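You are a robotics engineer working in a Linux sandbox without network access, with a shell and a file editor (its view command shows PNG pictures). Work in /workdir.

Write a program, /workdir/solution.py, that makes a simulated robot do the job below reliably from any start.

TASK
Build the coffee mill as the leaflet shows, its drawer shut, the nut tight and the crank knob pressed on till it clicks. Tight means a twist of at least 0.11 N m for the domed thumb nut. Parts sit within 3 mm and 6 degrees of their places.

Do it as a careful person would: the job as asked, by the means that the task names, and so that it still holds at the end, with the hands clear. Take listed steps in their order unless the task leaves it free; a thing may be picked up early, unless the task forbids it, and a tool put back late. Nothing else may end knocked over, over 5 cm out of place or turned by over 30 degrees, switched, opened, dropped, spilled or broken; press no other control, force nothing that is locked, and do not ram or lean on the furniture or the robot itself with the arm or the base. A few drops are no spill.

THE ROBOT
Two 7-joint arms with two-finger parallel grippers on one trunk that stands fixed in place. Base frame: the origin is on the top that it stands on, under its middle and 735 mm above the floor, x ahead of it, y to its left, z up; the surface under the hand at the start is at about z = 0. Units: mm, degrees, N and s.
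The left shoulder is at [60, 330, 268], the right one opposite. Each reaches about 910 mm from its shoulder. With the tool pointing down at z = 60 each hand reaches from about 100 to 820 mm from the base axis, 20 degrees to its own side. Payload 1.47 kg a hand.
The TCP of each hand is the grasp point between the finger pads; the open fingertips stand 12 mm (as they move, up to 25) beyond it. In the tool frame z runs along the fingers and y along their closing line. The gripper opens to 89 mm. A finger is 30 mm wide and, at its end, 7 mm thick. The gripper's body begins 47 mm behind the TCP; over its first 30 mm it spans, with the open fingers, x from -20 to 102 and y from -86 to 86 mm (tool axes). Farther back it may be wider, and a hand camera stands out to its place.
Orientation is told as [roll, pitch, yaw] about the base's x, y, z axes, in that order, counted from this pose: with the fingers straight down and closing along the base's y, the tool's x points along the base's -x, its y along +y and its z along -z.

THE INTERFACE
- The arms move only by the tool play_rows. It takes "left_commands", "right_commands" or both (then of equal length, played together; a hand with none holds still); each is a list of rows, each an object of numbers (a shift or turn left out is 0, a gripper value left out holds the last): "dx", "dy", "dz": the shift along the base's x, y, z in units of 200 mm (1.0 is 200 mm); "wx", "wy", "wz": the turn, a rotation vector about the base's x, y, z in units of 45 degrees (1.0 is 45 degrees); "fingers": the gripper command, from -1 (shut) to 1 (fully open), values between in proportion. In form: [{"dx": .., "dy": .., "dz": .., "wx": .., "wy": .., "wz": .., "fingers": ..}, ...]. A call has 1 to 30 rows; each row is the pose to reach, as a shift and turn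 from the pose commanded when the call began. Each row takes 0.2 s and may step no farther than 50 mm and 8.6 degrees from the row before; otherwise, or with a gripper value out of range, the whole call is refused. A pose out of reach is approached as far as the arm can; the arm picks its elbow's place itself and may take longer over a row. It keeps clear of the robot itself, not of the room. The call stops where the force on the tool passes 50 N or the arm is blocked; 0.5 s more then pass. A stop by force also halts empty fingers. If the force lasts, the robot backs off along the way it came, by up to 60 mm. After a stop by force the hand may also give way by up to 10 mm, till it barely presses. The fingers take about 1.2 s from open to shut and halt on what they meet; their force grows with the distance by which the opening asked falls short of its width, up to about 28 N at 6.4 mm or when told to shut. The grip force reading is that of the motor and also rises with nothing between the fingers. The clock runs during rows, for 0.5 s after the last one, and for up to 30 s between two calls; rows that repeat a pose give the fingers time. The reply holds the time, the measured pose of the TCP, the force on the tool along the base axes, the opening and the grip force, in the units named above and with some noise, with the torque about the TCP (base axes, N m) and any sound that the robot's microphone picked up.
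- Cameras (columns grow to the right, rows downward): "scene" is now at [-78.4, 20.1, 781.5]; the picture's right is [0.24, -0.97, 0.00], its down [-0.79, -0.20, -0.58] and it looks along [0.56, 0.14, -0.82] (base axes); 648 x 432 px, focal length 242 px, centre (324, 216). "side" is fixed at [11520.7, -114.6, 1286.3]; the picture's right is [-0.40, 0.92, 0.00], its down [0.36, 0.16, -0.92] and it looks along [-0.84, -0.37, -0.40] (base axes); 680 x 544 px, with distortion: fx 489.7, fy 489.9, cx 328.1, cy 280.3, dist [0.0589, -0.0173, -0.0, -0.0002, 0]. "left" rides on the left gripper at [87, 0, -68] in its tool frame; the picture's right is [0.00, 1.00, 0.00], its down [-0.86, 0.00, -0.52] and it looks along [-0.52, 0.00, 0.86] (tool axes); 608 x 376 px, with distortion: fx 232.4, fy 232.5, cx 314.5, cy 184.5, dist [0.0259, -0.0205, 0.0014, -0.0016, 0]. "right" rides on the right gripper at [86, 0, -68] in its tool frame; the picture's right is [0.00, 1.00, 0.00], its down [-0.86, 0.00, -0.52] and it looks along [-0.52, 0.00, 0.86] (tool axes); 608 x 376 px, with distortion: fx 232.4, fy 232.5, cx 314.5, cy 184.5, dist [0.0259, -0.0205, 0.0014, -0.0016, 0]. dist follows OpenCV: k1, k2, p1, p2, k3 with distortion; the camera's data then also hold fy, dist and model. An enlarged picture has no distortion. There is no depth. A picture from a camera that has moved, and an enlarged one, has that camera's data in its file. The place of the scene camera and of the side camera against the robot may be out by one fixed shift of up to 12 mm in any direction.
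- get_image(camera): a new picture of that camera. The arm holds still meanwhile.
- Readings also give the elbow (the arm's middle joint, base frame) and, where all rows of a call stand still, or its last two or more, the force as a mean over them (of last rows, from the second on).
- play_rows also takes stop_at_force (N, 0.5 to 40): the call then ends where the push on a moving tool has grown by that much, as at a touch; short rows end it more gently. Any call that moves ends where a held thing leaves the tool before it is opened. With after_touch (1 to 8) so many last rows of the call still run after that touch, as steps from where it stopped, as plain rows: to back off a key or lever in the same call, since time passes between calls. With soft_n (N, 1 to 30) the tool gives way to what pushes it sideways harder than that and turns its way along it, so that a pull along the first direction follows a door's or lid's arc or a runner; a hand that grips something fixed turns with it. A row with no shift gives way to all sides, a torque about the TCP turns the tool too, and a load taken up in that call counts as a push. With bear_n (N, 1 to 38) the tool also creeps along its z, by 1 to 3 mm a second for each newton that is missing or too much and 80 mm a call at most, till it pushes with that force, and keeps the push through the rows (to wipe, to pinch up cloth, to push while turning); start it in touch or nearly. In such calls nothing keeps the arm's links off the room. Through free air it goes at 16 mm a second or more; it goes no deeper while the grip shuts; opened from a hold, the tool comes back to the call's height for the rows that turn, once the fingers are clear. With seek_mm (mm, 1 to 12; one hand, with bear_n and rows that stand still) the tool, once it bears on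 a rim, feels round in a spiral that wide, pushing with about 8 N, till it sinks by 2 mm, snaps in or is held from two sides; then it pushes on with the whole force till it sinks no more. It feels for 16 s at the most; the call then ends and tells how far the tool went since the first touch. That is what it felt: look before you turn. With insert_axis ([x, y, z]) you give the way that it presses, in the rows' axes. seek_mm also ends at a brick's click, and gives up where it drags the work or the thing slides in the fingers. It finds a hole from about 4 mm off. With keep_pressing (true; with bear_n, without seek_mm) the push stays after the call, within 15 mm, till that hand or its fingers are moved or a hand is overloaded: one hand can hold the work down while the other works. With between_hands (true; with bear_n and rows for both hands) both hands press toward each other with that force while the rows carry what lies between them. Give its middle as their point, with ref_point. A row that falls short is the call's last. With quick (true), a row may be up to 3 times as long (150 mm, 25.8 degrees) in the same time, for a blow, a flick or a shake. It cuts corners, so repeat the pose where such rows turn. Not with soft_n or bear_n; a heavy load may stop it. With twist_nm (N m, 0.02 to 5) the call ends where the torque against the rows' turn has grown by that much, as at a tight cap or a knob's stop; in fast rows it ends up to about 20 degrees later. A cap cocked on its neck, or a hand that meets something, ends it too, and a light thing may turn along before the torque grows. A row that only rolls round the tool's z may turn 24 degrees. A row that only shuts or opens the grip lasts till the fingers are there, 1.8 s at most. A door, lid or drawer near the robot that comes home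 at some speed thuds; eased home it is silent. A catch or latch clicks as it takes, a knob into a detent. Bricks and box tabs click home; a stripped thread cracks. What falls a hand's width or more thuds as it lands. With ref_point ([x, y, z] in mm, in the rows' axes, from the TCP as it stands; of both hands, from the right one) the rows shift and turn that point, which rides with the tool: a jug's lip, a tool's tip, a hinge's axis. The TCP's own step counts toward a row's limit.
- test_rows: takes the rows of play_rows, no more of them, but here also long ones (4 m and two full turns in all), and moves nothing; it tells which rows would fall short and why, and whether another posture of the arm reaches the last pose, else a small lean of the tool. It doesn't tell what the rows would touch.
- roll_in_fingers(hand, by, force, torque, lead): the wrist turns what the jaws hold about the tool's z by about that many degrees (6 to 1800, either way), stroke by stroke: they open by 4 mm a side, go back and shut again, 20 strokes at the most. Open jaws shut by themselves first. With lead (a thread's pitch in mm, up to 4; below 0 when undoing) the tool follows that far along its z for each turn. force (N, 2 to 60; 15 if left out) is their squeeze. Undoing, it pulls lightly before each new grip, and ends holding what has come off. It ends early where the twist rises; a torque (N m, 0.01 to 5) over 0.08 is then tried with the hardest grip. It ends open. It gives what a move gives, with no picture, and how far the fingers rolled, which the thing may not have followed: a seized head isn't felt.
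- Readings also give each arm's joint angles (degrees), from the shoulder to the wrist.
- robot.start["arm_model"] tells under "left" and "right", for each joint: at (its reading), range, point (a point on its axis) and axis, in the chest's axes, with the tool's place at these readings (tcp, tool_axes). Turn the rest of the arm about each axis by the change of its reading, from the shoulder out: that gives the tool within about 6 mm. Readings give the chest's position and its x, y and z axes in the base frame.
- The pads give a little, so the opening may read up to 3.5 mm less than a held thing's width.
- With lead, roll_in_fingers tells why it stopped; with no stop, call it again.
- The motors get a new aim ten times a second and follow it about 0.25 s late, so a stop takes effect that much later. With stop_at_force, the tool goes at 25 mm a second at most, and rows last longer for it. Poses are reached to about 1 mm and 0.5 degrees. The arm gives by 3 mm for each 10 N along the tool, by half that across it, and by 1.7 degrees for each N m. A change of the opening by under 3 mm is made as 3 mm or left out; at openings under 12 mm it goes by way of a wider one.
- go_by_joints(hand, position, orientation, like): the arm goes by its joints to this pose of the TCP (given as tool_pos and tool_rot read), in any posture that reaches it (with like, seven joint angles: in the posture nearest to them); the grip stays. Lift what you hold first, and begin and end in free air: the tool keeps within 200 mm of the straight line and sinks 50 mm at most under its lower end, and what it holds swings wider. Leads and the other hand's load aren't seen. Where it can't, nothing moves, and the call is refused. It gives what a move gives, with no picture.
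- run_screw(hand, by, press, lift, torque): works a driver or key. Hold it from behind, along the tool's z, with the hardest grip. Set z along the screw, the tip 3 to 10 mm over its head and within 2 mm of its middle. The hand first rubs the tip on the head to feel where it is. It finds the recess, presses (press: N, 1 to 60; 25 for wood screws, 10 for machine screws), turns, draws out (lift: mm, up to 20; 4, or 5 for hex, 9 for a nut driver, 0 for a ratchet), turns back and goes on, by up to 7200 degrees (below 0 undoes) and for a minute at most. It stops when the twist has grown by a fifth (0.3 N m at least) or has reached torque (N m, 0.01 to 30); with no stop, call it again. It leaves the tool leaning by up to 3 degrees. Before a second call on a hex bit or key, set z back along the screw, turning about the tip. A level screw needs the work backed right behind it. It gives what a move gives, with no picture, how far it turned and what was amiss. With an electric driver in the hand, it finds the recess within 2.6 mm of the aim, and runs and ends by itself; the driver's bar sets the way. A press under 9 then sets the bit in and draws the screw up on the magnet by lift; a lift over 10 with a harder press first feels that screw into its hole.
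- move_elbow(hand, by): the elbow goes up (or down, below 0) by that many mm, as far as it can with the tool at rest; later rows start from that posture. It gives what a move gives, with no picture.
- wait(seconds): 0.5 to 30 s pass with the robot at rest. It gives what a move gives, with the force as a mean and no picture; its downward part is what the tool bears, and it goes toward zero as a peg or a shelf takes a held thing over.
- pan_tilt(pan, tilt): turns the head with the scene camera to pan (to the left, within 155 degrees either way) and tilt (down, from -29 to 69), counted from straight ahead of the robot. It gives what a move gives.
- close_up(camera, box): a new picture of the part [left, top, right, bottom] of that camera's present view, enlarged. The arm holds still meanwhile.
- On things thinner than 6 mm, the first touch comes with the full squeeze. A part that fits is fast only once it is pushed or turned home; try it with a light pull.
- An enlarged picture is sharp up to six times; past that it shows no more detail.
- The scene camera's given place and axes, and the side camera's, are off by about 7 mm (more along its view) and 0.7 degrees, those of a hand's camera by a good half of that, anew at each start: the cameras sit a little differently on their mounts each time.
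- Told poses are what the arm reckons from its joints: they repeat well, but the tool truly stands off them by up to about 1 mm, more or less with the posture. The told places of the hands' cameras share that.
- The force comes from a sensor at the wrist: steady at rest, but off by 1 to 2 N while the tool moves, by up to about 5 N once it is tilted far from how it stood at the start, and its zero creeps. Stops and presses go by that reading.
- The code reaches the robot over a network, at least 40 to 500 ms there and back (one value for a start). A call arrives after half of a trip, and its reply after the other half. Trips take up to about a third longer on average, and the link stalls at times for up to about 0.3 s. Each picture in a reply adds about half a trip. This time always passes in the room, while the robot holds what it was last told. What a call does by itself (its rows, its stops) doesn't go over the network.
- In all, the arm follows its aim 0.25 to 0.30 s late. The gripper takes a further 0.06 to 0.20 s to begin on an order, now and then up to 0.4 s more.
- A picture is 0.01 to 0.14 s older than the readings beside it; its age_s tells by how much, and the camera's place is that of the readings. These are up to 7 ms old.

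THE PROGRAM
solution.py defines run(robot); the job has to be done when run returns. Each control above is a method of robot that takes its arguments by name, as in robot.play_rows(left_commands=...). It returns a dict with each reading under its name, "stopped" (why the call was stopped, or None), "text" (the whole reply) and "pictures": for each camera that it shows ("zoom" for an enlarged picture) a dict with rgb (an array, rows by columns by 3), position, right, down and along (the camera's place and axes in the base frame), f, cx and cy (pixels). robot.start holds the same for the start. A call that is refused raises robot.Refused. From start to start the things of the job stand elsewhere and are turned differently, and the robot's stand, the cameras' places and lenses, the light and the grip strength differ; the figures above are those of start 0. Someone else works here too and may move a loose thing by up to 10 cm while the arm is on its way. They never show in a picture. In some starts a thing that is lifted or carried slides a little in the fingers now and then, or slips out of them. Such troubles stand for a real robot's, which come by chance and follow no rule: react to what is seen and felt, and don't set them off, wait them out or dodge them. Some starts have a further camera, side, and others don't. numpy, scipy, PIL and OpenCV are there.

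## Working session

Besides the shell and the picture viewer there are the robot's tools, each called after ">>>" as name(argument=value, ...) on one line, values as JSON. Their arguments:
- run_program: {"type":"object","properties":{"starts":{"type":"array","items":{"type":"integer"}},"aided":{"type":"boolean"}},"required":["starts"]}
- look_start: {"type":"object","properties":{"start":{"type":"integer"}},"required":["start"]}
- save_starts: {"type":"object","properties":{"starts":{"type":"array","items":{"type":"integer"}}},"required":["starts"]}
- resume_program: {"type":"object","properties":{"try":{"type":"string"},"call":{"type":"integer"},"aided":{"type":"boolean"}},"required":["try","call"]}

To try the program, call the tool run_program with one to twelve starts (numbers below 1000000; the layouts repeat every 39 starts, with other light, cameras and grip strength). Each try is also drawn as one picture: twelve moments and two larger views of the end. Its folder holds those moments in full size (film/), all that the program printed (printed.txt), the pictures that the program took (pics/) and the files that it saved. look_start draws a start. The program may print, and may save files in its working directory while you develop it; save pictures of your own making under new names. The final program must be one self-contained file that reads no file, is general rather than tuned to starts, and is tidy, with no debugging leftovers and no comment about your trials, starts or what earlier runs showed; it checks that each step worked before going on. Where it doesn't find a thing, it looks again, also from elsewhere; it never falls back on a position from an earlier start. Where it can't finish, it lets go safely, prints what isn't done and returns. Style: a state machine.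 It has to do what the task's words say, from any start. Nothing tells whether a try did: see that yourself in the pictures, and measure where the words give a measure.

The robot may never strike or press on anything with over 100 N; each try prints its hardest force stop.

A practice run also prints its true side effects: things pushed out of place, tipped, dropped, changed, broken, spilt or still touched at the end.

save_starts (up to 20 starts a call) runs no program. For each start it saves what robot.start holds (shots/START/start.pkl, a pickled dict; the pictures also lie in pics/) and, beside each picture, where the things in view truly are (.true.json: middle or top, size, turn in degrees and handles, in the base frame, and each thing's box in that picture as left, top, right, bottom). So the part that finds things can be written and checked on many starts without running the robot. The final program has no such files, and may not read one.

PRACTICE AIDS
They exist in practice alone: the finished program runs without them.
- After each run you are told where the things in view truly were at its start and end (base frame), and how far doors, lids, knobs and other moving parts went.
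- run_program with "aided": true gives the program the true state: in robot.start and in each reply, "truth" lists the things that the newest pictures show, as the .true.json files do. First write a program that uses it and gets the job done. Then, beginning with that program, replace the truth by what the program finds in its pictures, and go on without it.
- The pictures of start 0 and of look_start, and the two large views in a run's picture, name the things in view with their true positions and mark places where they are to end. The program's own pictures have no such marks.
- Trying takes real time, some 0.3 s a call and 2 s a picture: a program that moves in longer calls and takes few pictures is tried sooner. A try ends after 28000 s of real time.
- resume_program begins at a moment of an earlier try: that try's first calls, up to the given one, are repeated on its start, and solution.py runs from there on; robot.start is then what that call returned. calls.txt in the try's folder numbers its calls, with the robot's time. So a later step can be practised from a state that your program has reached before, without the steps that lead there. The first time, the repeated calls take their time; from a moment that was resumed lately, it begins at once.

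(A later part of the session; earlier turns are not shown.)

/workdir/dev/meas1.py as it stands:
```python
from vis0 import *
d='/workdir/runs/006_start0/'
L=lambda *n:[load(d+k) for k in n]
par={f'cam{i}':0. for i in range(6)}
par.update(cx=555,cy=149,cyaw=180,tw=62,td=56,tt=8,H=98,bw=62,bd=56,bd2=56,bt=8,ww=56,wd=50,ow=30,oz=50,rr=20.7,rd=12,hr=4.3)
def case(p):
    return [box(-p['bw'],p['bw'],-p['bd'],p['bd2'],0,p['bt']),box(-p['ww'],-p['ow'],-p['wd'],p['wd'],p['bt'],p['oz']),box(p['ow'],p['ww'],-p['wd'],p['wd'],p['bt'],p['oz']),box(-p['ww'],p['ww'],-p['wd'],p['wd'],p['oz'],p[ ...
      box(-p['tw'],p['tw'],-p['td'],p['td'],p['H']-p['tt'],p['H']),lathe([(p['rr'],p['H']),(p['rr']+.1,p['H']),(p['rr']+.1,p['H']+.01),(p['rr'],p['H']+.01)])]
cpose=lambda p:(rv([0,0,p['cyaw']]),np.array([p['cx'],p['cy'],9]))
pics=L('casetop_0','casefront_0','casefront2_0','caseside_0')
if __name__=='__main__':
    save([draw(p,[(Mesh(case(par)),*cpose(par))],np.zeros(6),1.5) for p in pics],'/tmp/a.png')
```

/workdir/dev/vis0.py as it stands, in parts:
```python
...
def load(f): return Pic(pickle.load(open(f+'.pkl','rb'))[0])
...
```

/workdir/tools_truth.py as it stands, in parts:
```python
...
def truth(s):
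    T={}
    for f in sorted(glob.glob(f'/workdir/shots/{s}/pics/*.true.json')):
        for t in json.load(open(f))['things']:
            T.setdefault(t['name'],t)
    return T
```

```bash
cd /workdir; cat dev/exp.py; cat dev/vis0.py; cat dev/p.sh; cat dev/mont.py; cat tools_truth.py
```

```text
import sys,pickle,glob,time; T0=time.time()
exec(open('/workdir/src/a_base.py').read()); exec(open('/workdir/src/b_arm.py').read())
from PIL import Image
np.set_printoptions(suppress=True,precision=2,linewidth=200)
class Spy:
    def __init__(s,robot):
        s.r=robot; s.Refused=robot.Refused; s.T={}; s.n=0; s.side='left'
        s.start=dict(robot.start)
        if 'arm_model' not in s.start: s.start['arm_model']=pickle.load(open('/workdir/shots/0/start.pkl','rb'))['arm_model']
        s.tag=''
    def __getattr__(s,name):
        def f(**kw):
            r=getattr(s.r,name)(**kw); s.n+=1
            for t in r.get('truth',[]) or []: s.T[t['name']]=t
            h=s.side
            if name not in('get_image','close_up'):
                extra=[l for l in r['text'].split('\n') if l and not l.startswith(('time','left_','right_','chest','head','stopped')) and 'joints allow' not in l and 'stops so far' not in l]
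                st=r['stopped']; st='' if not st else 'TOUCH' if 'as much as was asked' in st else st
                h=kw.get('hand') or ('right' if 'right_commands' in kw else 'left'); print(s.n,'%.0fs'%(time.time()-T0),h[0],name[:5],s.tag,'t',r['time'],r[h+'_tool_pos'],r[h+'_tool_rot'],'F',r[h+'_force'],'M',r[h+'_moment'],'gap',r[h+'_finger_gap'],st,*extra); s.tag=''
            return r
        return f
    def show(s,*names):
        for n in names:
            for k,t in s.T.items():
                if n in k.split()[-1] or n==k: print('   TRUE',k,t['centre'],'yaw',t['yaw'],'tilt',t['tilt'],t['foot_top_z'])
def snap(A,pt=None,size=None,name=None):
    if pt is None: r=A.robot.get_image(camera=A.side); P=r['pictures'][A.side]
    else:
        v=carry(inverse(A.pose@CAMERA_IN_TOOL),pt); u=232.4*v[:2]/v[2]+[314.5,184.5]; hw=max(232.4*size/2/v[2],31)
        r=A.robot.close_up(camera=A.side,box=[int(k) for k in (max(0,u[0]-hw*1.6),max(0,u[1]-hw),min(608,u[0]+hw*1.6),min(376,u[1]+hw))]); P=r['pictures']['zoom']
    if name: Image.fromarray(P['rgb']).save(name+'.png'); pickle.dump((P,r.get('truth'),A.pose),open(name+'.pkl','wb'))
def T(p,yaw,tilt=0,roll=0): return placed(pointing_down(yaw,tilt,roll),p)
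def over(A,G,z,gap=None):
    if A.goal[2,3]<z-1: A.move(shifted(A.goal,(z-A.goal[2,3])*Z),gap=gap)
    H=shifted(G,(z-G[2,3])*Z); q,ok=A.chain.upright(H[None]); assert ok[0]; A.swing(H,q[0])
def pick(A,G,op,z=260,lift=30):
    over(A,G,z); A.move(shifted(G,35*Z),gap=op); A.grip(op); assert not A.feel(G,5,5); A.settle(G,1.2); A.grip(0); A.move(shifted(G,lift*Z))
FZ=8.7
import numpy as np, cv2, pickle
from scipy.spatial.transform import Rotation as Rot
from scipy import ndimage as ndi
def rv(v): return Rot.from_rotvec(v,degrees=True).as_matrix()
def box(x0,x1,y0,y1,z0,z1):
    V=np.array([[x,y,z] for z in(z0,z1) for y in(y0,y1) for x in(x0,x1)],float)
    return V,np.array([[0,2,3,1],[4,5,7,6],[0,1,5,4],[2,6,7,3],[0,4,6,2],[1,3,7,5]])
def lathe(prof,n=32,at=(0,0)):
    a=np.arange(n)*2*np.pi/n
    V=np.array([[at[0]+max(r,1e-3)*np.cos(t),at[1]+max(r,1e-3)*np.sin(t),z] for r,z in prof for t in a])
    m=len(prof); closed=prof[0][0]>0
    return V,np.array([[i*n+j,i*n+(j+1)%n,(i+1)%m*n+(j+1)%n,(i+1)%m*n+j] for i in range(m if closed else m-1) for j in range(n)])
def join(ps):
    o=np.cumsum([0]+[len(p[0]) for p in ps])
    return np.vstack([p[0] for p in ps]),np.vstack([p[1]+k for p,k in zip(ps,o)])
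class Mesh:
    def __init__(s,ps,step=2.5):
        s.V,s.Q=join(ps); V,Q=s.V,s.Q
        N=np.cross(V[Q[:,2]]-V[Q[:,0]],V[Q[:,3]]-V[Q[:,1]]); s.N=N/np.linalg.norm(N,axis=1)[:,None]
        E={}
        for f,q in enumerate(Q):
            for a,b in zip(q,np.roll(q,-1)): E.setdefault((min(a,b),max(a,b)),[]).append(f)
        S=[]
        for (a,b),fs in E.items():
            L=np.linalg.norm(V[a]-V[b])
            if len(fs)==2 and L>0.05:
                n=int(np.ceil(L/step))
                S+=[(a,b,fs[0],fs[1],(i+.5)/n) for i in range(n)]
        S=np.array(S); s.a,s.b,s.f,s.g=S[:,:4].astype(int).T; s.t=S[:,4:]
        s.P=s.pts(V); T=V[s.b]-V[s.a]; s.T=T/np.linalg.norm(T,axis=1)[:,None]
        s.crease=(s.N[s.f]*s.N[s.g]).sum(1)<0.8
        s.tri=V[np.vstack([Q[:,[0,1,2]],Q[:,[0,2,3]]])]
    def pts(s,V): return V[s.a]*(1-s.t)+V[s.b]*s.t
    def blocked(s,eye,P,slack=0.4):
        A=s.tri-eye; D=P-eye
        det=np.einsum('ij,ij->i',A[:,0],np.cross(A[:,1],A[:,2])); A=A[det<-1e-6]; det=det[det<-1e-6]
        w=[np.cross(A[:,(k+1)%3],A[:,(k+2)%3])/det[:,None]@D.T for k in range(3)]
        return ((w[0]>=0)&(w[1]>=0)&(w[2]>=0)&(w[0]+w[1]+w[2]>1+slack/np.linalg.norm(D,axis=1))).any(0)
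    def contour(s,eye):
        d=eye-s.P; f=(d*s.N[s.f]).sum(1)>0; g=(d*s.N[s.g]).sum(1)>0
        i=np.flatnonzero((f!=g)|(s.crease&f&g))
        return i[~s.blocked(eye,s.P[i])]
class Pic:
    def __init__(s,P):
        s.rgb=P['rgb']; s.c0=np.array(P['position']); A=np.array([P['right'],P['down'],P['along']]).T; u,_,v=np.linalg.svd(A); s.A0=u@v
        s.f=P['f']; s.cc=np.array([P['cx'],P['cy']]); s.img=cv2.GaussianBlur(np.sqrt(s.rgb.astype(np.float32)+4),(0,0),0.8)
    def cam(s,d): return s.c0+s.A0@d[:3],s.A0@rv(d[3:6])
    def proj(s,X,d):
        c,A=s.cam(d); v=(X-c)@A
        return s.f*v[...,:2]/v[...,2:]+s.cc-0.5
def load(f): return Pic(pickle.load(open(f+'.pkl','rb'))[0])
def profile(pic,uv,n,rng,along=2):
    t=np.arange(-rng-1,rng+2,dtype=np.float32); tg=np.c_[-n[:,1],n[:,0]]
    acc=0
    for k in range(-along,along+1):
        q=(uv+tg*k*1.5)[:,None,:]+n[:,None,:]*t[None,:,None]
        acc=acc+cv2.remap(pic.img,q[...,0].astype(np.float32),q[...,1].astype(np.float32),cv2.INTER_LINEAR,borderMode=cv2.BORDER_REPLICATE)
    acc=acc/(2*along+1)
    return np.linalg.norm(acc[:,2:]-acc[:,:-2],axis=2)
def draw(pic,items,d,scale=2,rot=True):
    im=cv2.resize(pic.rgb,None,fx=scale,fy=scale,interpolation=cv2.INTER_CUBIC)
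    im=(255*(im/255.)**0.7).astype(np.uint8)
    c,_=pic.cam(d)
    for m,R,t in items:
        i=m.contour(R.T@(c-t)); uv=pic.proj(m.P[i]@R.T+t,d)
        for u in uv: cv2.circle(im,tuple(np.round(((u+.5)*scale-.5)*16).astype(int).tolist()),16,(0,255,255),-1,cv2.LINE_AA,4)
    return im[::-1,::-1].copy() if rot else im
def save(ims,f,cols=2):
    h=max(i.shape[0] for i in ims); w=max(i.shape[1] for i in ims); W=np.zeros((h*((len(ims)+cols-1)//cols),w*cols,3),np.uint8)
    for k,i in enumerate(ims): W[k//cols*h:k//cols*h+i.shape[0],k%cols*w:k%cols*w+i.shape[1]]=i
    cv2.imwrite(f,W[...,::-1])
def bundle(par,free,objs,rngs=(14,10,6,4,3,3),verbose=True,prior=None):
    """objs: list of (builder(par)->pieces, pose(par)->(R,t), pics). par['cam0..5']"""
    par=dict(par); cam=lambda p:np.array([p[f'cam{i}'] for i in range(6)])
    p0=dict(par)
    for rng in rngs:
        Js=[];es=[];ws=[]
        for build,pose,pics in objs:
            m=Mesh(build(par),1.5); R,t=pose(par)
            alts=[]
            for k in free:
                q=dict(par); q[k]+=0.01; Rq,tq=pose(q); alts.append((m.pts(join(build(q))[0])@Rq.T+tq,cam(q)))
            for pic in pics:
                c,_=pic.cam(cam(par)); i=m.contour(R.T@(c-t)); X=m.P[i]@R.T+t
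                uv=pic.proj(X,cam(par)); tg=pic.proj(X+0.1*m.T[i]@R.T,cam(par))-uv; tg/=np.linalg.norm(tg,axis=1)[:,None]+1e-9; n=np.c_[tg[:,1],-tg[:,0]]
                ok=(uv>8).all(1)&(uv<np.array(pic.rgb.shape[1::-1])-8).all(1)
                i,uv,n=i[ok],uv[ok],n[ok]
                if not len(i): continue
                g=profile(pic,uv,n,rng); tt=np.arange(-rng,rng+1)
                pk=np.zeros_like(g); pk[:,1:-1]=np.where((g[:,1:-1]>=g[:,2:])&(g[:,1:-1]>g[:,:-2]),g[:,1:-1],0)
                j=(np.minimum(pk,2.5)*np.exp(-.5*(tt/(rng*.7))**2)).argmax(1).clip(1,2*rng-1); r=np.arange(len(j))
                a,b,cc=g[r,j-1],g[r,j],g[r,j+1]; e=tt[j]+np.clip(.5*(a-cc)/(a-2*b+cc-1e-9),-1,1)
                w=np.clip((pk[r,j]-.3)/1.2,0,1)
                J=np.array([((pic.proj(Xq[i],dq)-uv)*n).sum(1)/0.01 for Xq,dq in alts]).T
                Js.append(J);es.append(e);ws.append(w/np.sqrt(max(1,len(i)/150)))
        J=np.vstack(Js);e=np.concatenate(es);w=np.concatenate(ws); x=np.zeros(len(free))
        pr=np.array([(prior or {}).get(k,0.3) for k in free]); off=np.array([par[k]-p0[k] for k in free])
        for it in range(8):
            ww=w/(1+((e-J@x)/(rng/4))**2)
            H=J.T@(J*ww[:,None])+np.diag(pr); x=np.linalg.solve(H,J.T@(ww*e)-pr*off)
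        for k,v in zip(free,x): par[k]+=v
    if verbose:
        sd=np.sqrt(np.diag(np.linalg.inv(H)))
        print('res',np.median(np.abs(e-J@x)[w>.5]).round(2),', '.join(f'{k}={par[k]:.2f}({s:.2f})' for k,s in zip(free,sd)))
    return par
cd /workdir; cd $(ls -d runs/*/ | tail -${1:-1} | head -1); pwd; cut -c1-${W:-260} printed.txt | grep -E -- "${G:-.}"
import sys
from PIL import Image, ImageDraw
def mont(files,out,cols=3,rot=0,scale=1,label=True):
    ims=[Image.open(f).convert('RGB') for f in files]
    if rot: ims=[i.rotate(rot,expand=True) for i in ims]
    if scale!=1: ims=[i.resize((int(i.width*scale),int(i.height*scale)),Image.LANCZOS) for i in ims]
    w=max(i.width for i in ims); h=max(i.height for i in ims)
    W=Image.new('RGB',(w*cols,h*((len(ims)+cols-1)//cols)))
    for k,i in enumerate(ims):
        W.paste(i,((k%cols)*w,(k//cols)*h))
        if label: ImageDraw.Draw(W).text(((k%cols)*w+3,(k//cols)*h+3),'/'.join(files[k].split('/')[-2:]),fill=(255,255,0))
    W.save(out)
if __name__=='__main__':
    mont(sys.argv[5:],sys.argv[1],int(sys.argv[2]),int(sys.argv[3]),float(sys.argv[4]))
import json,glob,pickle
def truth(s):
    T={}
    for f in sorted(glob.glob(f'/workdir/shots/{s}/pics/*.true.json')):
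        for t in json.load(open(f))['things']:
            T.setdefault(t['name'],t)
    return T
```

```bash
cd /workdir; cat dev/e014.py; echo -------; cat dev/e018.py; echo ------; cat dev/e021.py; echo -----; cat dev/e023.py; echo ----; cat solution.py
```

```text
exec(open('/workdir/dev/exp.py').read())
def run(robot):
    S=Spy(robot); A=Arm(S,'left'); B=Arm(S,'right'); B.move(placed(B.goal,[400,-330,380]))
    print('--- drawer')
    G=T([544.7+25,353.8,FZ+26+finger_reach(59)],180); pick(A,G,80,300,45)
    face=152.1+52
    P=T([555.3,face+69+8,G[2,3]+11.1],90)
    A.move(shifted(P,[0,50,34]),P); A.settle(P); S.tag='insert'
    assert not A.feel(shifted(P,-54*Y),3)
    A.grip(75); A.move(shifted(A.goal,50*Z)); snap(A); S.show('drawer','case')
    Q=T([555.5,face+23+26+15+15,FZ+22+24],270)
    over(A,Q,200); A.grip(0); A.move(shifted(Q,30*Z)); assert not A.feel(Q,5); snap(A,name='released')
    S.tag='push'; A.feel(placed(Q,[555.5,face+26+15-8,Q[2,3]]),4,3); A.rest_force(); snap(A,name='pushed'); S.show('drawer','case')
    A.move(shifted(A.goal,15*Y)); A.move(shifted(A.goal,150*Z),gap=89); snap(A,name='after'); S.show('drawer','case')
    print('--- cone nearer')
    G=T([745.8,60.8,FZ+13+4.6],180,-18)@frame([0,0,-(finger_reach(20)-3)])
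    pick(A,G,40,260,160); d=np.array([420-745.8,260-60.8,0]); A.move(shifted(G,d+160*Z),shifted(G,d+10*Z)); A.feel(shifted(G,d-3*Z),3,2); A.grip(45); A.move(shifted(G,d+60*Z)); snap(A); S.show('cone')
    print('--- ring burr nearer')
    G=T([863.4,301.3,FZ+17],180,-40)@frame([0,0,-(finger_reach(40)-12)])
    pick(A,G,65,260,60); d=np.array([650-863.4,355-301.3,0]); A.move(shifted(G,d+60*Z),shifted(G,d+10*Z)); A.feel(shifted(G,d-3*Z),3,2); A.grip(65); A.move(shifted(G,d+60*Z)); snap(A); S.show('ring burr')
    print('--- spindle')
    G=T([715.6,106.8,FZ+127-40+finger_reach(10)],270); pick(A,G,35,220,110)
    P=placed(G,[555.5,152.1,G[2,3]+110]); A.move(P); P[2,3]=G[2,3]+83; A.settle(P); S.tag='insert'
    A.feel(shifted(P,-30*Z),5,2); A.grip(40); A.move(shifted(A.goal,60*Z)); snap(A,[555.5,152.1,170],90,'sp_rel'); S.show('spindle','case')
    print('--- cone')
    G=T([420,260,FZ+15+finger_reach(20)],180); pick(A,G,45,260); snap(A,carry(A.pose,[0,0,25]),70,'cone_held'); S.show('cone')
    P=T([555.5,152.1,196+4+15+finger_reach(20)],180); A.move(placed(G,[420,260,P[2,3]+15]),shifted(P,15*Z)); snap(A,P[:3,3]-30*Z,90,'cone_over'); A.settle(P); S.tag='down'
    A.feel(shifted(P,-89*Z),4,3); snap(A,name='cone_down'); S.show('cone','spindle'); A.grip(45); A.move(shifted(P,10*Z)); snap(A,[555.5,152.1,120],110,'cone_done'); S.show('cone','spindle')
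    print('--- ring burr')
    G=T([650,355,FZ+21+finger_reach(40)],180); pick(A,G,65,260); snap(A,carry(A.pose,[0,0,25]),70,'rb_held'); S.show('ring burr')
    P=T([555.5,152.1,196+4+21+finger_reach(40)],180); A.move(placed(G,[650,355,P[2,3]+15]),shifted(P,15*Z)); A.move(shifted(P,-70*Z)); A.settle(A.goal); S.tag='down'
    A.feel(shifted(P,-95*Z),4,3); snap(A,name='rb_down'); S.show('ring burr','spindle'); A.grip(60); A.move(shifted(P,10*Z)); snap(A,[555.5,152.1,120],110,'rb_done'); S.show('ring burr','cone','spindle')
-------
exec(open('/workdir/dev/exp.py').read())
def run(robot):
    S=Spy(robot); A=Arm(S,'left'); C=np.array([555.5,152.1,FZ])
    print('--- hopper')
    H0=np.array([385.4,106.8,FZ]); R=pointing_down(180,0,-6); print('z',R[:3,2])
    side=np.sign(-R[1,2])
    G=placed(R,H0+[0,side*42,35])@frame([0,0,-finger_reach(6)])
    pick(A,G,28,280,30); A.rest_force(); snap(A,name='hop_held'); S.show('hopper')
    P=shifted(G,C-H0+98*Z); A.move(shifted(G,200*Z),shifted(P,102*Z)); A.move(shifted(P,20*Z)); A.settle(A.goal); snap(A,name='hop_over'); S.show('hopper'); S.tag='down'
    A.feel(shifted(P,-4*Z),4,2); A.rest_force(); snap(A,name='hop_down'); S.show('hopper','spindle'); A.grip(28); A.move(shifted(P,100*Z)); snap(A,C+120*Z,130,'hop_done'); S.show('hopper','spindle','case')
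    print('--- lid')
    L0=np.array([244.5,120.5,FZ]); G=T(L0+(16+finger_reach(26))*Z,140); pick(A,G,50,300,30); snap(A,name='lid_held'); S.show('lid')
    P=T(C+(136.5+16+finger_reach(26))*Z,140); A.move(placed(G,[244.5,120.5,P[2,3]+70]),shifted(P,70*Z)); snap(A,name='lid_over'); S.show('lid'); A.settle(shifted(P,38*Z)); S.tag='down'
    A.feel(shifted(P,-4*Z),4,2); A.rest_force(); snap(A,name='lid_down'); S.show('lid','spindle'); A.grip(45); A.move(shifted(P,80*Z)); snap(A,C+160*Z,130,'lid_done'); S.show('lid','hopper','spindle','case')
    print('--- ring')
    R0=np.array([183.1,217.9,FZ]); G=T(R0+6.5*Z,140,25)@frame([-8,0,-(finger_reach(34)-3)]); pick(A,G,55,300,30); snap(A,name='ring_held'); S.show('setting')
    P=shifted(G,C-R0+160.5*Z); A.move(shifted(G,210*Z),shifted(P,45*Z)); snap(A,name='ring_over'); S.show('setting'); A.settle(shifted(P,30*Z)); S.tag='down'
    A.feel(shifted(P,-4*Z),4,2); A.rest_force(); snap(A,name='ring_down'); S.show('setting','spindle'); A.grip(50); A.move(shifted(P,60*Z)); snap(A,C+170*Z,70,'ring_done'); S.show('setting','lid','hopper','spindle','case')
    print('--- crank')
    K0=frame([257.6,309.9,FZ],139.1*Z); g=T([0,0,6.5],0,22)@frame([-8,0,-(finger_reach(22)-3)]); G=K0@g; print(A.chain.upright(G[None]))
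    pick(A,G,45,300,30); snap(A,name='crank_held'); S.show('crank')
    P=frame(C+168.7*Z,180*Z)@g; over(A,P,P[2,3]+60); snap(A,name='crank_over'); S.show('crank'); A.settle(shifted(P,22*Z)); S.tag='down'
    A.feel(shifted(P,-4*Z),4,2); A.rest_force(); snap(A,name='crank_down'); S.show('crank','spindle'); A.grip(45); A.move(shifted(P,60*Z)); snap(A,C+175*Z,90,'crank_done'); S.show('crank','setting','lid','hopper','spindle','case')
------
exec(open('/workdir/dev/exp.py').read())
def run(robot):
    S=Spy(robot); A=Arm(S,'left'); B=Arm(S,'right'); C=np.array([555.5,152.1,FZ])
    H=T(C+[-80,0,169],0,62)@frame([0,0,-8]); H0=H@frame([0,0,-70])
    q,ok=B.chain.upright(np.array([H,H0,shifted(H0,120*Z)])); print(q,ok)
    B.move(shifted(B.goal,[0,0,70])); B.swing(shifted(H0,120*Z),q[2]); B.move(H0,gap=60); snap(B,name='holder_near'); assert not B.feel(H,4,5); B.grip(25); snap(B,name='holder_in')
    for k in range(4):
        S.tag='roll'; A.call('roll_in_fingers',hand='left',by=1800,force=15,torque=0.2,lead=1); A.goal=A.pose; print(A.text)
        snap(B,name='nut_roll%d'%k); S.show('nut','spindle','crank','case')
        if 'twist' in A.text or 'torque' in A.text: break
    A.move(shifted(A.goal,60*Z)); B.grip(50); B.move(H0); snap(A,C+175*Z,160,'nut_done'); S.show('nut','crank','spindle','case')
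-----
exec(open('/workdir/dev/exp.py').read())
def run(robot):
    S=Spy(robot); A=Arm(S,'left'); B=Arm(S,'right'); C=np.array([555.5,152.1,FZ])
    def state():
        snap(B); print('   ',*[f"{k.split()[-1]} {S.T[k]['yaw']} {S.T[k]['tilt']} z{S.T[k]['centre'][2]} |" for k in ('domed thumb nut','mill spindle','mill crank') if k in S.T]); S.T.clear()
    def roll(a,lead=1,**kw):
        G=A.goal; n=int(abs(a)/kw.pop('per',20))+1
        rows=[shifted(placed(spun(a*(i+1)/n*Z)@G,G[:3,3]),lead*a*(i+1)/n/360*Z) for i in range(n)]
        for i in range(0,n,7): A.play(rows[i:i+7]+[rows[min(i+6,n-1)]]*2,**kw)
    roll(300,0); A.goal=A.goal; B.grip(21); A.grip(0); state()
    roll(-140); state()
    for k in range(12):
        roll(-10); state()
        if abs(A.moment[2])>0.035: break
    print('back')
    for k in range(3): roll(3); state()
    print('on')
    for k in range(12):
        roll(-6); state()
        if abs(A.moment[2])>0.19: break
    A.grip(36); A.move(shifted(A.goal,70*Z)); B.grip(50); B.move(B.goal@frame([0,0,-70])); state()
    B.move(shifted(B.goal,[-50,-120,60]))
    print('--- knob')
    K=frame([483.8,295.5,20.5],177.1*Z)@spun(77.4*Y)@frame([0,0,-18]); c=carry(K,[0,0,22])
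    G=T(c+(finger_reach(27)-9)*Z,177.1); pick(A,G,50,300,40)
    g=inverse(K)@G
    c=[frame([476.2,152.4,203],a*Z)@g for a in range(0,360,15)]; c=[p for p in c if p[1,2]<-0.9]; P=c[len(c)//2]
    over(A,shifted(P,[0,60,0]),P[2,3]+70); A.move(shifted(P,12*Z)); A.settle(A.goal); snap(A,[476,152,208],70,'knob_over')
    S.tag='down'; A.feel(shifted(P,-20*Z),3,2); A.grip(45); snap(A,[476,152,208],70,'knob_rel'); S.show('knob','crank'); A.move(A.goal@frame([0,0,-70]))
    Q=T([476.2,152.4+8,200],270,90)@spun(90*Z)
    if Q[0,0]>0: Q=Q@spun(180*Z)
    print(Q,A.chain.upright(Q[None]))
    A.move(Q@frame([0,0,-70]),gap=70); assert not A.feel(Q,4,5); snap(A,[476,152,198],90,'sq0'); S.show('knob','crank')
    for gap in (50,47,44,41,38,0):
        A.grip(gap); print([l for l in A.text.split('\n') if 'left_grasp' in l]); snap(A,[476,152,198],90,'sq_%d'%gap); S.show('knob','crank')
    A.grip(70); A.move(Q@frame([0,0,-70])); snap(A,name='end'); S.show('knob','crank','spindle','case','nut','lid','hopper')
----
exec(open('/workdir/dev/exp.py').read())
def run(robot):
    S=Spy(robot); A=Arm(S,'left'); B=Arm(S,'right'); C=np.array([555.5,152.1,FZ])
    def state():
        S.T.clear(); snap(B); print('   ',*[f"{k.split()[-1]} {S.T[k]['yaw']} {S.T[k]['tilt']} z{S.T[k]['centre'][2]} |" for k in ('domed thumb nut','mill spindle','mill crank') if k in S.T])
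    def roll(a,lead=1,**kw):
        G=A.goal; n=int(abs(a)/kw.pop('per',20))+1
        rows=[shifted(placed(spun(a*(i+1)/n*Z)@G,G[:3,3]),lead*a*(i+1)/n/360*Z) for i in range(n)]
        for i in range(0,n,7): A.play(rows[i:i+7],**kw)
    roll(300,0); A.grip(0); state()
    roll(-175); state()
    for k in range(16):
        roll(-6); state()
        if abs(A.moment[2])>0.04: break
    print('back')
    for k in range(6): roll(6); state()
    print('on')
    for k in range(2): roll(-4); state()
    print('press')
    A.move(shifted(A.goal,-2.5*Z)); A.rest_force()
    for k in range(12):
        roll(-5); state()
        if abs(A.moment[2])>0.12: break
    A.move(shifted(A.goal,2.5*Z))
    A.grip(36); A.move(shifted(A.goal,70*Z)); state(); B.grip(50); B.move(B.goal@frame([0,0,-70])); state()
    B.move(shifted(B.goal,[-50,-120,60]))
    print('--- knob')
    k=S.T['mill crank']; pin=np.array(k['centre'])+carry(spun(k['yaw']*Z),[38.9,0,0])+[0.3,-0.4,0]; print(pin)
    K=frame([483.8,295.5,20.5],177.1*Z)@spun(77.4*Y)@frame([0,0,-18]); c=carry(K,[0,0,22])
    G=T(c+(finger_reach(27)-9)*Z,177.1); pick(A,G,50,300,40)
    g=inverse(K)@G
    c=[frame([pin[0],pin[1],203],a*Z)@g for a in range(0,360,15)]; c=[p for p in c if p[1,2]<-0.9]; P=c[len(c)//2]
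    over(A,shifted(P,[0,60,0]),P[2,3]+70); A.move(shifted(P,12*Z)); A.settle(A.goal); snap(A,[476,152,208],70,'knob_over')
    S.tag='down'; A.feel(shifted(P,-20*Z),3,2); A.grip(45); snap(A,[476,152,208],70,'knob_rel'); S.show('knob','crank'); A.move(A.goal@frame([0,0,-70]))
    Q=T([pin[0],pin[1]+8,199],270,90)@spun(90*Z)
    if Q[0,0]>0: Q=Q@spun(180*Z)
    A.move(Q@frame([0,0,-70]),gap=70); assert not A.feel(Q,4,5); snap(A,[476,152,198],90,'sq0'); S.show('knob','crank')
    for gap in (50,47,44,41,38,0):
        A.grip(gap); print([l for l in A.text.split('\n') if 'left_grasp' in l]); snap(A,[476,152,198],90,'sq_%d'%gap); S.show('knob','crank')
    A.grip(70); A.move(Q@frame([0,0,-70])); snap(A,name='end'); S.show('knob','crank','spindle','case','nut','lid','hopper')
```

```bash
cd /workdir; cat dev/meas2.py; cat dev/meas4.py | head -60; ls runs/006_start0 | head -80; ls shots/1 shots/1/pics
```

```text
from meas1 import *
def ring(r,z,at=(0,0)): return lathe([(r,z),(r+.02,z),(r+.02,z+.02),(r,z+.02)],at=at)
par.update(cy=152,td=59,bd=56,bd2=59,wd=53,hx=385,hy=108,hR=45.5,hRi=42.5,hH=44,hRn=20.7,hHn=10,lx=244,ly=122,lR=45,lz=6,lb=12,lh=5.5,lH=24,sx=715,sy=108,sw=20,sh=16,rx=183,ry=219,rR=16,rh=5.6,rH=8.5,bx=863,by=302,bR=19.5,bi=14.3,bH=30,ox=745,oy=62,oR=9,oi=5.4,oH=25)
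at=lambda a,b:(lambda p:(np.eye(3),np.array([p[a],p[b],9])))
objs=[(lambda p:[ring(p['hR'],p['hH']),ring(p['hRi'],p['hH'])],at('hx','hy'),L('hopper_0','hopper2_0')),
(lambda p:[ring(p['lb'],p['lH']),ring(p['lh'],p['lH'])],at('lx','ly'),L('lid_0','lid2_0')),
(lambda p:[ring(p['lR'],p['lz'])],at('lx','ly'),L('lid_0','lid2_0')),
(lambda p:[box(-p['sw'],p['sw'],-p['sw'],p['sw'],0,p['sh'])],at('sx','sy'),L('spindle_0','spindle2_0','casetop_0')),
(case,cpose,pics)]
cams=[f'cam{i}' for i in range(6)]
par=bundle(par,cams+['cx','cy','hx','hy','lx','ly','sx','sy'],objs,(30,24,18,14,10))
fr=cams+['cx','cy','cyaw','hx','hy','lx','ly','sx','sy','tw','td','tt','H','bw','bd','bd2','bt','ww','wd','ow','oz','rr','hR','hRi','hH','lR','lz','lb','lh','lH','sw','sh']
par=bundle(par,fr,objs,(14,10,8,6,4,3,3),prior={k:0.02 for k in fr})
pickle.dump(par,open('par.pkl','wb'))
cam=np.array([par[k] for k in cams])
save([draw(p,[(Mesh(b(par)),*po(par))],cam,1) for b,po,ps in objs for p in ps],'/tmp/a.png',3)
from vis0 import *
par=pickle.load(open('par2.pkl','rb')); cam=np.array([par[f'cam{i}'] for i in range(6)])
pic=load('/workdir/runs/006_start0/hopper_0'); c,A=pic.cam(cam)
def ray(u,v):
    u=608-u/2.5; v=378-v/2.5
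    d=A@np.array([(u-pic.cc[0])/pic.f,(v-pic.cc[1])/pic.f,1]); return d/np.linalg.norm(d)
o=np.array([par['hx'],par['hy'],9])
def curve(u,v):
    d=ray(u,v); t=np.arange(40,260,.05); P=c+t[:,None]*d-o
    return np.hypot(P[:,0],P[:,1]),P[:,2]
zs=np.arange(0,46,2.)
print('z      ',zs)
for u,v in [(178,330),(190,400),(200,455),(225,505),(280,570),(330,625),(390,668),(440,697),(478,713),(1333,330),(1318,420),(1305,470),(1280,505),(1220,570),(1160,630),(1090,680),(1035,712)]:
    r,z=curve(u,v); print((u,v),np.interp(zs,z[::-1],r[::-1]).round(1)[5:])
for u,v in [(755,541),(755,555),(755,659),(755,763),(755,885),(755,487)]:
    r,z=curve(u,v); print('mid',(u,v),np.interp(zs,z[::-1],r[::-1]).round(1))
calls.txt
casefront2_0.pkl
casefront2_0.png
casefront_0.pkl
casefront_0.png
casefront_drawer.pkl
casefront_drawer.png
caseside_0.pkl
caseside_0.png
casetop_0.pkl
casetop_0.png
casetop_1.pkl
casetop_1.png
cone_0.pkl
cone_0.png
crank2_0.pkl
crank2_0.png
crank_0.pkl
crank_0.png
drawer2_0.pkl
drawer2_0.png
drawer_0.pkl
drawer_0.png
film
film.png
hopper2_0.pkl
hopper2_0.png
hopper_0.pkl
hopper_0.png
knob2_0.pkl
knob2_0.png
knob_0.pkl
knob_0.png
lid2_0.pkl
lid2_0.png
lid2_1.pkl
lid2_1.png
lid_0.pkl
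lid_0.png
lid_ring.pkl
lid_ring.png
nut2_0.pkl
nut2_0.png
nut_0.pkl
nut_0.png
pics
printed.txt
rburr2_0.pkl
rburr2_0.png
rburr_0.pkl
rburr_0.png
ring_0.pkl
ring_0.png
solution.py
spindle2_0.pkl
spindle2_0.png
spindle2_bot.pkl
spindle2_bot.png
spindle2_cone.pkl
spindle2_cone.png
spindle_0.pkl
spindle_0.png
spindle_bot.pkl
spindle_bot.png
spindle_cone.pkl
spindle_cone.png
spindle_top.pkl
spindle_top.png
shots/1:
pics
start.pkl

shots/1/pics:
000_left.json
000_left.png
000_left.true.json
000_right.json
000_right.png
000_right.true.json
000_scene.json
000_scene.png
000_scene.true.json
000_side.json
000_side.png
000_side.true.json
```

View /workdir/start0/pics/000_scene.png

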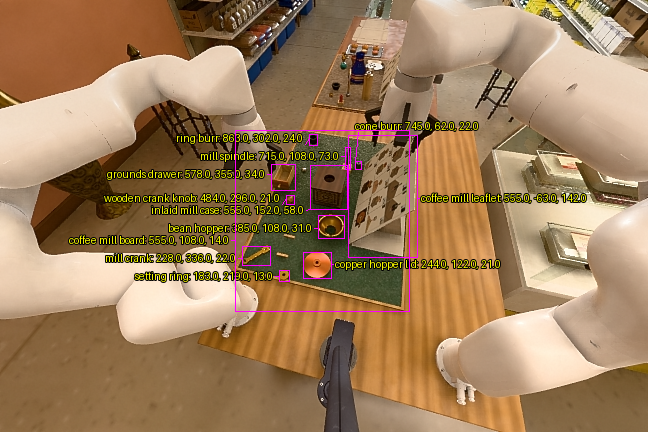

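```bash
cd /workdir; python3 - <<'E'
import pickle,numpy as np,cv2
ims=[]
for s in range(39):
    d=pickle.load(open(f'shots/{s}/start.pkl','rb')); P=d['pictures']['scene']
    import sys; sys.path.insert(0,'.')
    from tools_truth import truth
    c=np.array(truth(s)['coffee mill board']['centre'])
    v=c-np.array(P['position']); u=P['f']*np.array([v@P['right'],v@P['down']])/(v@P['along'])+[P['cx'],P['cy']]
    im=cv2.getRectSubPix(P['rgb'],(250,220),(float(u[0]),float(u[1])+10)); cv2.putText(im,str(s),(3,14),0,.5,(255,255,0),1); ims.append(im)
ims.append(ims[0]*0)
W=np.vstack([np.hstack(ims[i*8:i*8+8]) for i in range(5)]); cv2.imwrite('/tmp/a.png',W[...,::-1])
print(d.keys()); print({k:(v if k!='rgb' else v.shape) for k,v in P.items()}); print({k:(v if k!='rgb' else v.shape) for k,v in d['pictures']['left'].items()})
E
```

```text
Traceback (most recent call last):
  File "<stdin>", line 7, in <module>
KeyError: 'coffee mill board'
```

View /tmp/a.png

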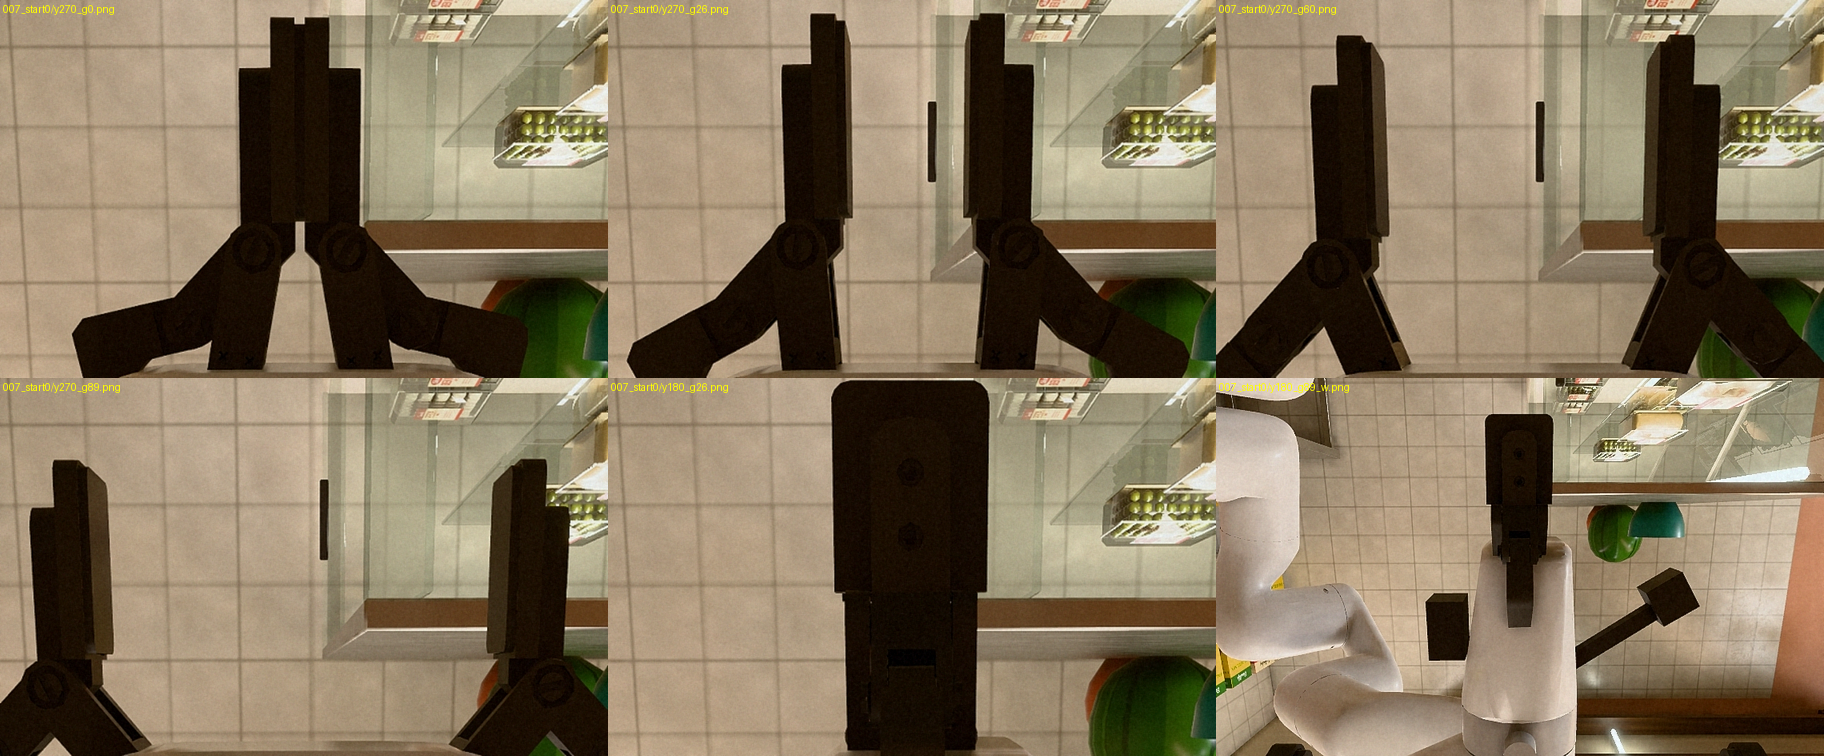

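```bash
cd /workdir; python3 - <<'E'
import pickle,numpy as np,cv2
ims=[]
import sys; sys.path.insert(0,'.')
from tools_truth import truth
for s in range(39):
    d=pickle.load(open(f'shots/{s}/start.pkl','rb')); P=d['pictures']['scene']
    T=truth(s)
    k=np.array(T['inlaid mill case']['centre']) if 'inlaid mill case' in T else np.array([550,0,0]); c=np.array([550,np.sign(k[1])*120,9])
    v=c-np.array(P['position']); u=P['f']*np.array([v@P['right'],v@P['down']])/(v@P['along'])+[P['cx'],P['cy']]
    im=cv2.getRectSubPix(P['rgb'],(250,220),(float(u[0]),float(u[1])+10)); cv2.putText(im,str(s),(3,14),0,.5,(255,255,0),1); ims.append(im)
    print(s,len(T),k,d['head pan, tilt'],round(P['f']),np.round(P['position']),[n.split()[-1] for n in ['grounds drawer','mill spindle','cone burr','ring burr','bean hopper','copper hopper lid','setting ring','mill crank','domed thumb nut','wooden crank knob','coffee mill leaflet','inlaid mill case','coffee mill board'] if n not in T])
ims.append(ims[0]*0)
W=np.vstack([np.hstack(ims[i*8:i*8+8]) for i in range(5)]); cv2.imwrite('/tmp/a.png',W[...,::-1])
print(d.keys()); print({k:(v if k!='rgb' else v.shape) for k,v in P.items()}); print({k:(v if k!='rgb' else v.shape) for k,v in d['pictures']['left'].items()})
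E
```

```text
0 13 [555. 152.  58.] [13.9, 54.7] 242 [-78.  20. 782.] []
1 13 [555. 152.  58.] [26.3, 58.9] 322 [-90.  35. 776.] []
2 13 [ 545. -202.   58.] [-19.5, 53.9] 261 [-80. -28. 783.] []
3 13 [ 545. -152.   58.] [-18.4, 53.7] 283 [-79. -27. 783.] []
4 13 [555. 152.  58.] [26.8, 58.9] 314 [-90.  35. 776.] []
5 13 [ 545. -152.   58.] [-15.7, 54.2] 261 [-78. -23. 782.] []
6 13 [ 545. -152.   58.] [-9.9, 55.3] 326 [-78. -14. 781.] []
7 13 [ 545. -152.   58.] [-14.1, 53.2] 268 [-77. -21. 784.] []
8 13 [555. 152.  58.] [16.9, 55.5] 246 [-80.  24. 780.] []
9 13 [ 545. -152.   58.] [-13.6, 55.5] 271 [-79. -20. 780.] []
10 13 [ 545. -152.   58.] [-16.5, 55.0] 334 [-80. -24. 781.] []
11 13 [ 545. -152.   58.] [-17.8, 53.8] 267 [-79. -26. 783.] []
12 13 [ 545. -152.   58.] [-13.5, 53.4] 260 [-77. -20. 784.] []
13 13 [ 545. -152.   58.] [-10.3, 52.3] 247 [-74. -16. 785.] []
14 13 [555. 152.  58.] [15.3, 55.9] 333 [-80.  22. 780.] []
15 13 [555. 152.  58.] [25.6, 56.8] 320 [-87.  35. 778.] []
16 13 [ 545. -152.   58.] [-14.8, 54.0] 316 [-78. -22. 783.] []
17 13 [ 545. -152.   58.] [-33.3, 50.3] 323 [-85. -49. 788.] []
18 13 [ 545. -152.   58.] [-38.7, 51.9] 296 [-92. -55. 786.] []
19 13 [555. 152.  58.] [19.4, 55.4] 271 [-82.  28. 780.] []
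20 13 [555. 152.  58.] [18.1, 54.5] 308 [-80.  26. 782.] []
21 13 [555. 152.  58.] [16.3, 54.6] 326 [-79.  24. 782.] []
22 13 [555. 152.  58.] [20.6, 55.6] 259 [-82.  29. 780.] []
23 13 [ 545. -202.   58.] [-38.9, 47.7] 242 [-88. -58. 792.] []
24 13 [ 545. -152.   58.] [-26.0, 57.0] 307 [-87. -36. 778.] []
25 13 [555. 152.  58.] [33.8, 55.4] 253 [-91.  46. 781.] []
26 13 [ 545. -152.   58.] [-22.6, 56.7] 286 [-85. -31. 779.] []
27 13 [ 545. -152.   58.] [-20.0, 56.0] 258 [-83. -28. 780.] []
28 13 [ 545. -152.   58.] [-12.9, 55.6] 319 [-79. -18. 780.] []
29 12 [555. 152.  58.] [14.2, 55.2] 322 [-79.  20. 781.] ['board']
30 13 [ 545. -152.   58.] [-31.8, 63.6] 245 [-99. -38. 769.] []
31 13 [ 545. -152.   58.] [-20.2, 53.3] 259 [-80. -30. 784.] []
32 13 [ 545. -152.   58.] [-11.1, 56.1] 259 [-79. -16. 780.] []
33 13 [ 545. -152.   58.] [-13.3, 55.3] 287 [-79. -19. 781.] []
34 13 [ 545. -152.   58.] [-35.8, 54.4] 262 [-92. -49. 782.] []
35 13 [ 545. -202.   58.] [-16.9, 55.9] 254 [-81. -24. 780.] []
36 13 [ 545. -152.   58.] [-16.8, 54.2] 268 [-79. -24. 782.] []
37 12 [ 545. -152.   58.] [-13.9, 52.9] 262 [-76. -21. 784.] ['ring']
38 13 [ 545. -152.   58.] [-15.1, 53.5] 243 [-77. -22. 783.] []
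dict_keys(['stopped', 'text', 'time', 'left_tool_pos', 'left_tool_rot', 'left_force', 'left_moment', 'left_finger_gap', 'left_grasp_force', 'left_joint angles', 'left_elbow', 'right_tool_pos', 'right_tool_rot', 'right_force', 'right_moment', 'right_finger_gap', 'right_grasp_force', 'right_joint angles', 'right_elbow', 'chest position', 'chest axes', 'head pan, tilt', 'pictures', 'arm_model'])
{'position': array([-77.3, -22.3, 783.4]), 'right': array([-0.2602, -0.9656,  0.    ]), 'down': array([-0.7758,  0.209 , -0.5954]), 'along': array([ 0.5748, -0.1549, -0.8035]), 'f': 242.9, 'cx': 324.0, 'cy': 216.0, 'age_s': 0.026, 'rgb': (432, 648, 3)}
{'position': array([374.6, -15.6, 435.4]), 'right': array([5.0e-04, 1.0e+00, 2.6e-03]), 'down': array([ 0.8564, -0.0018,  0.5163]), 'along': array([ 0.5163,  0.002 , -0.8564]), 'f': 232.4, 'cx': 314.5, 'cy': 184.5, 'fy': 232.5, 'dist': array([ 0.0259, -0.0205,  0.0014, -0.0016,  0.    ]), 'model': 'radial', 'age_s': 0.033, 'rgb': (376, 608, 3)}
```

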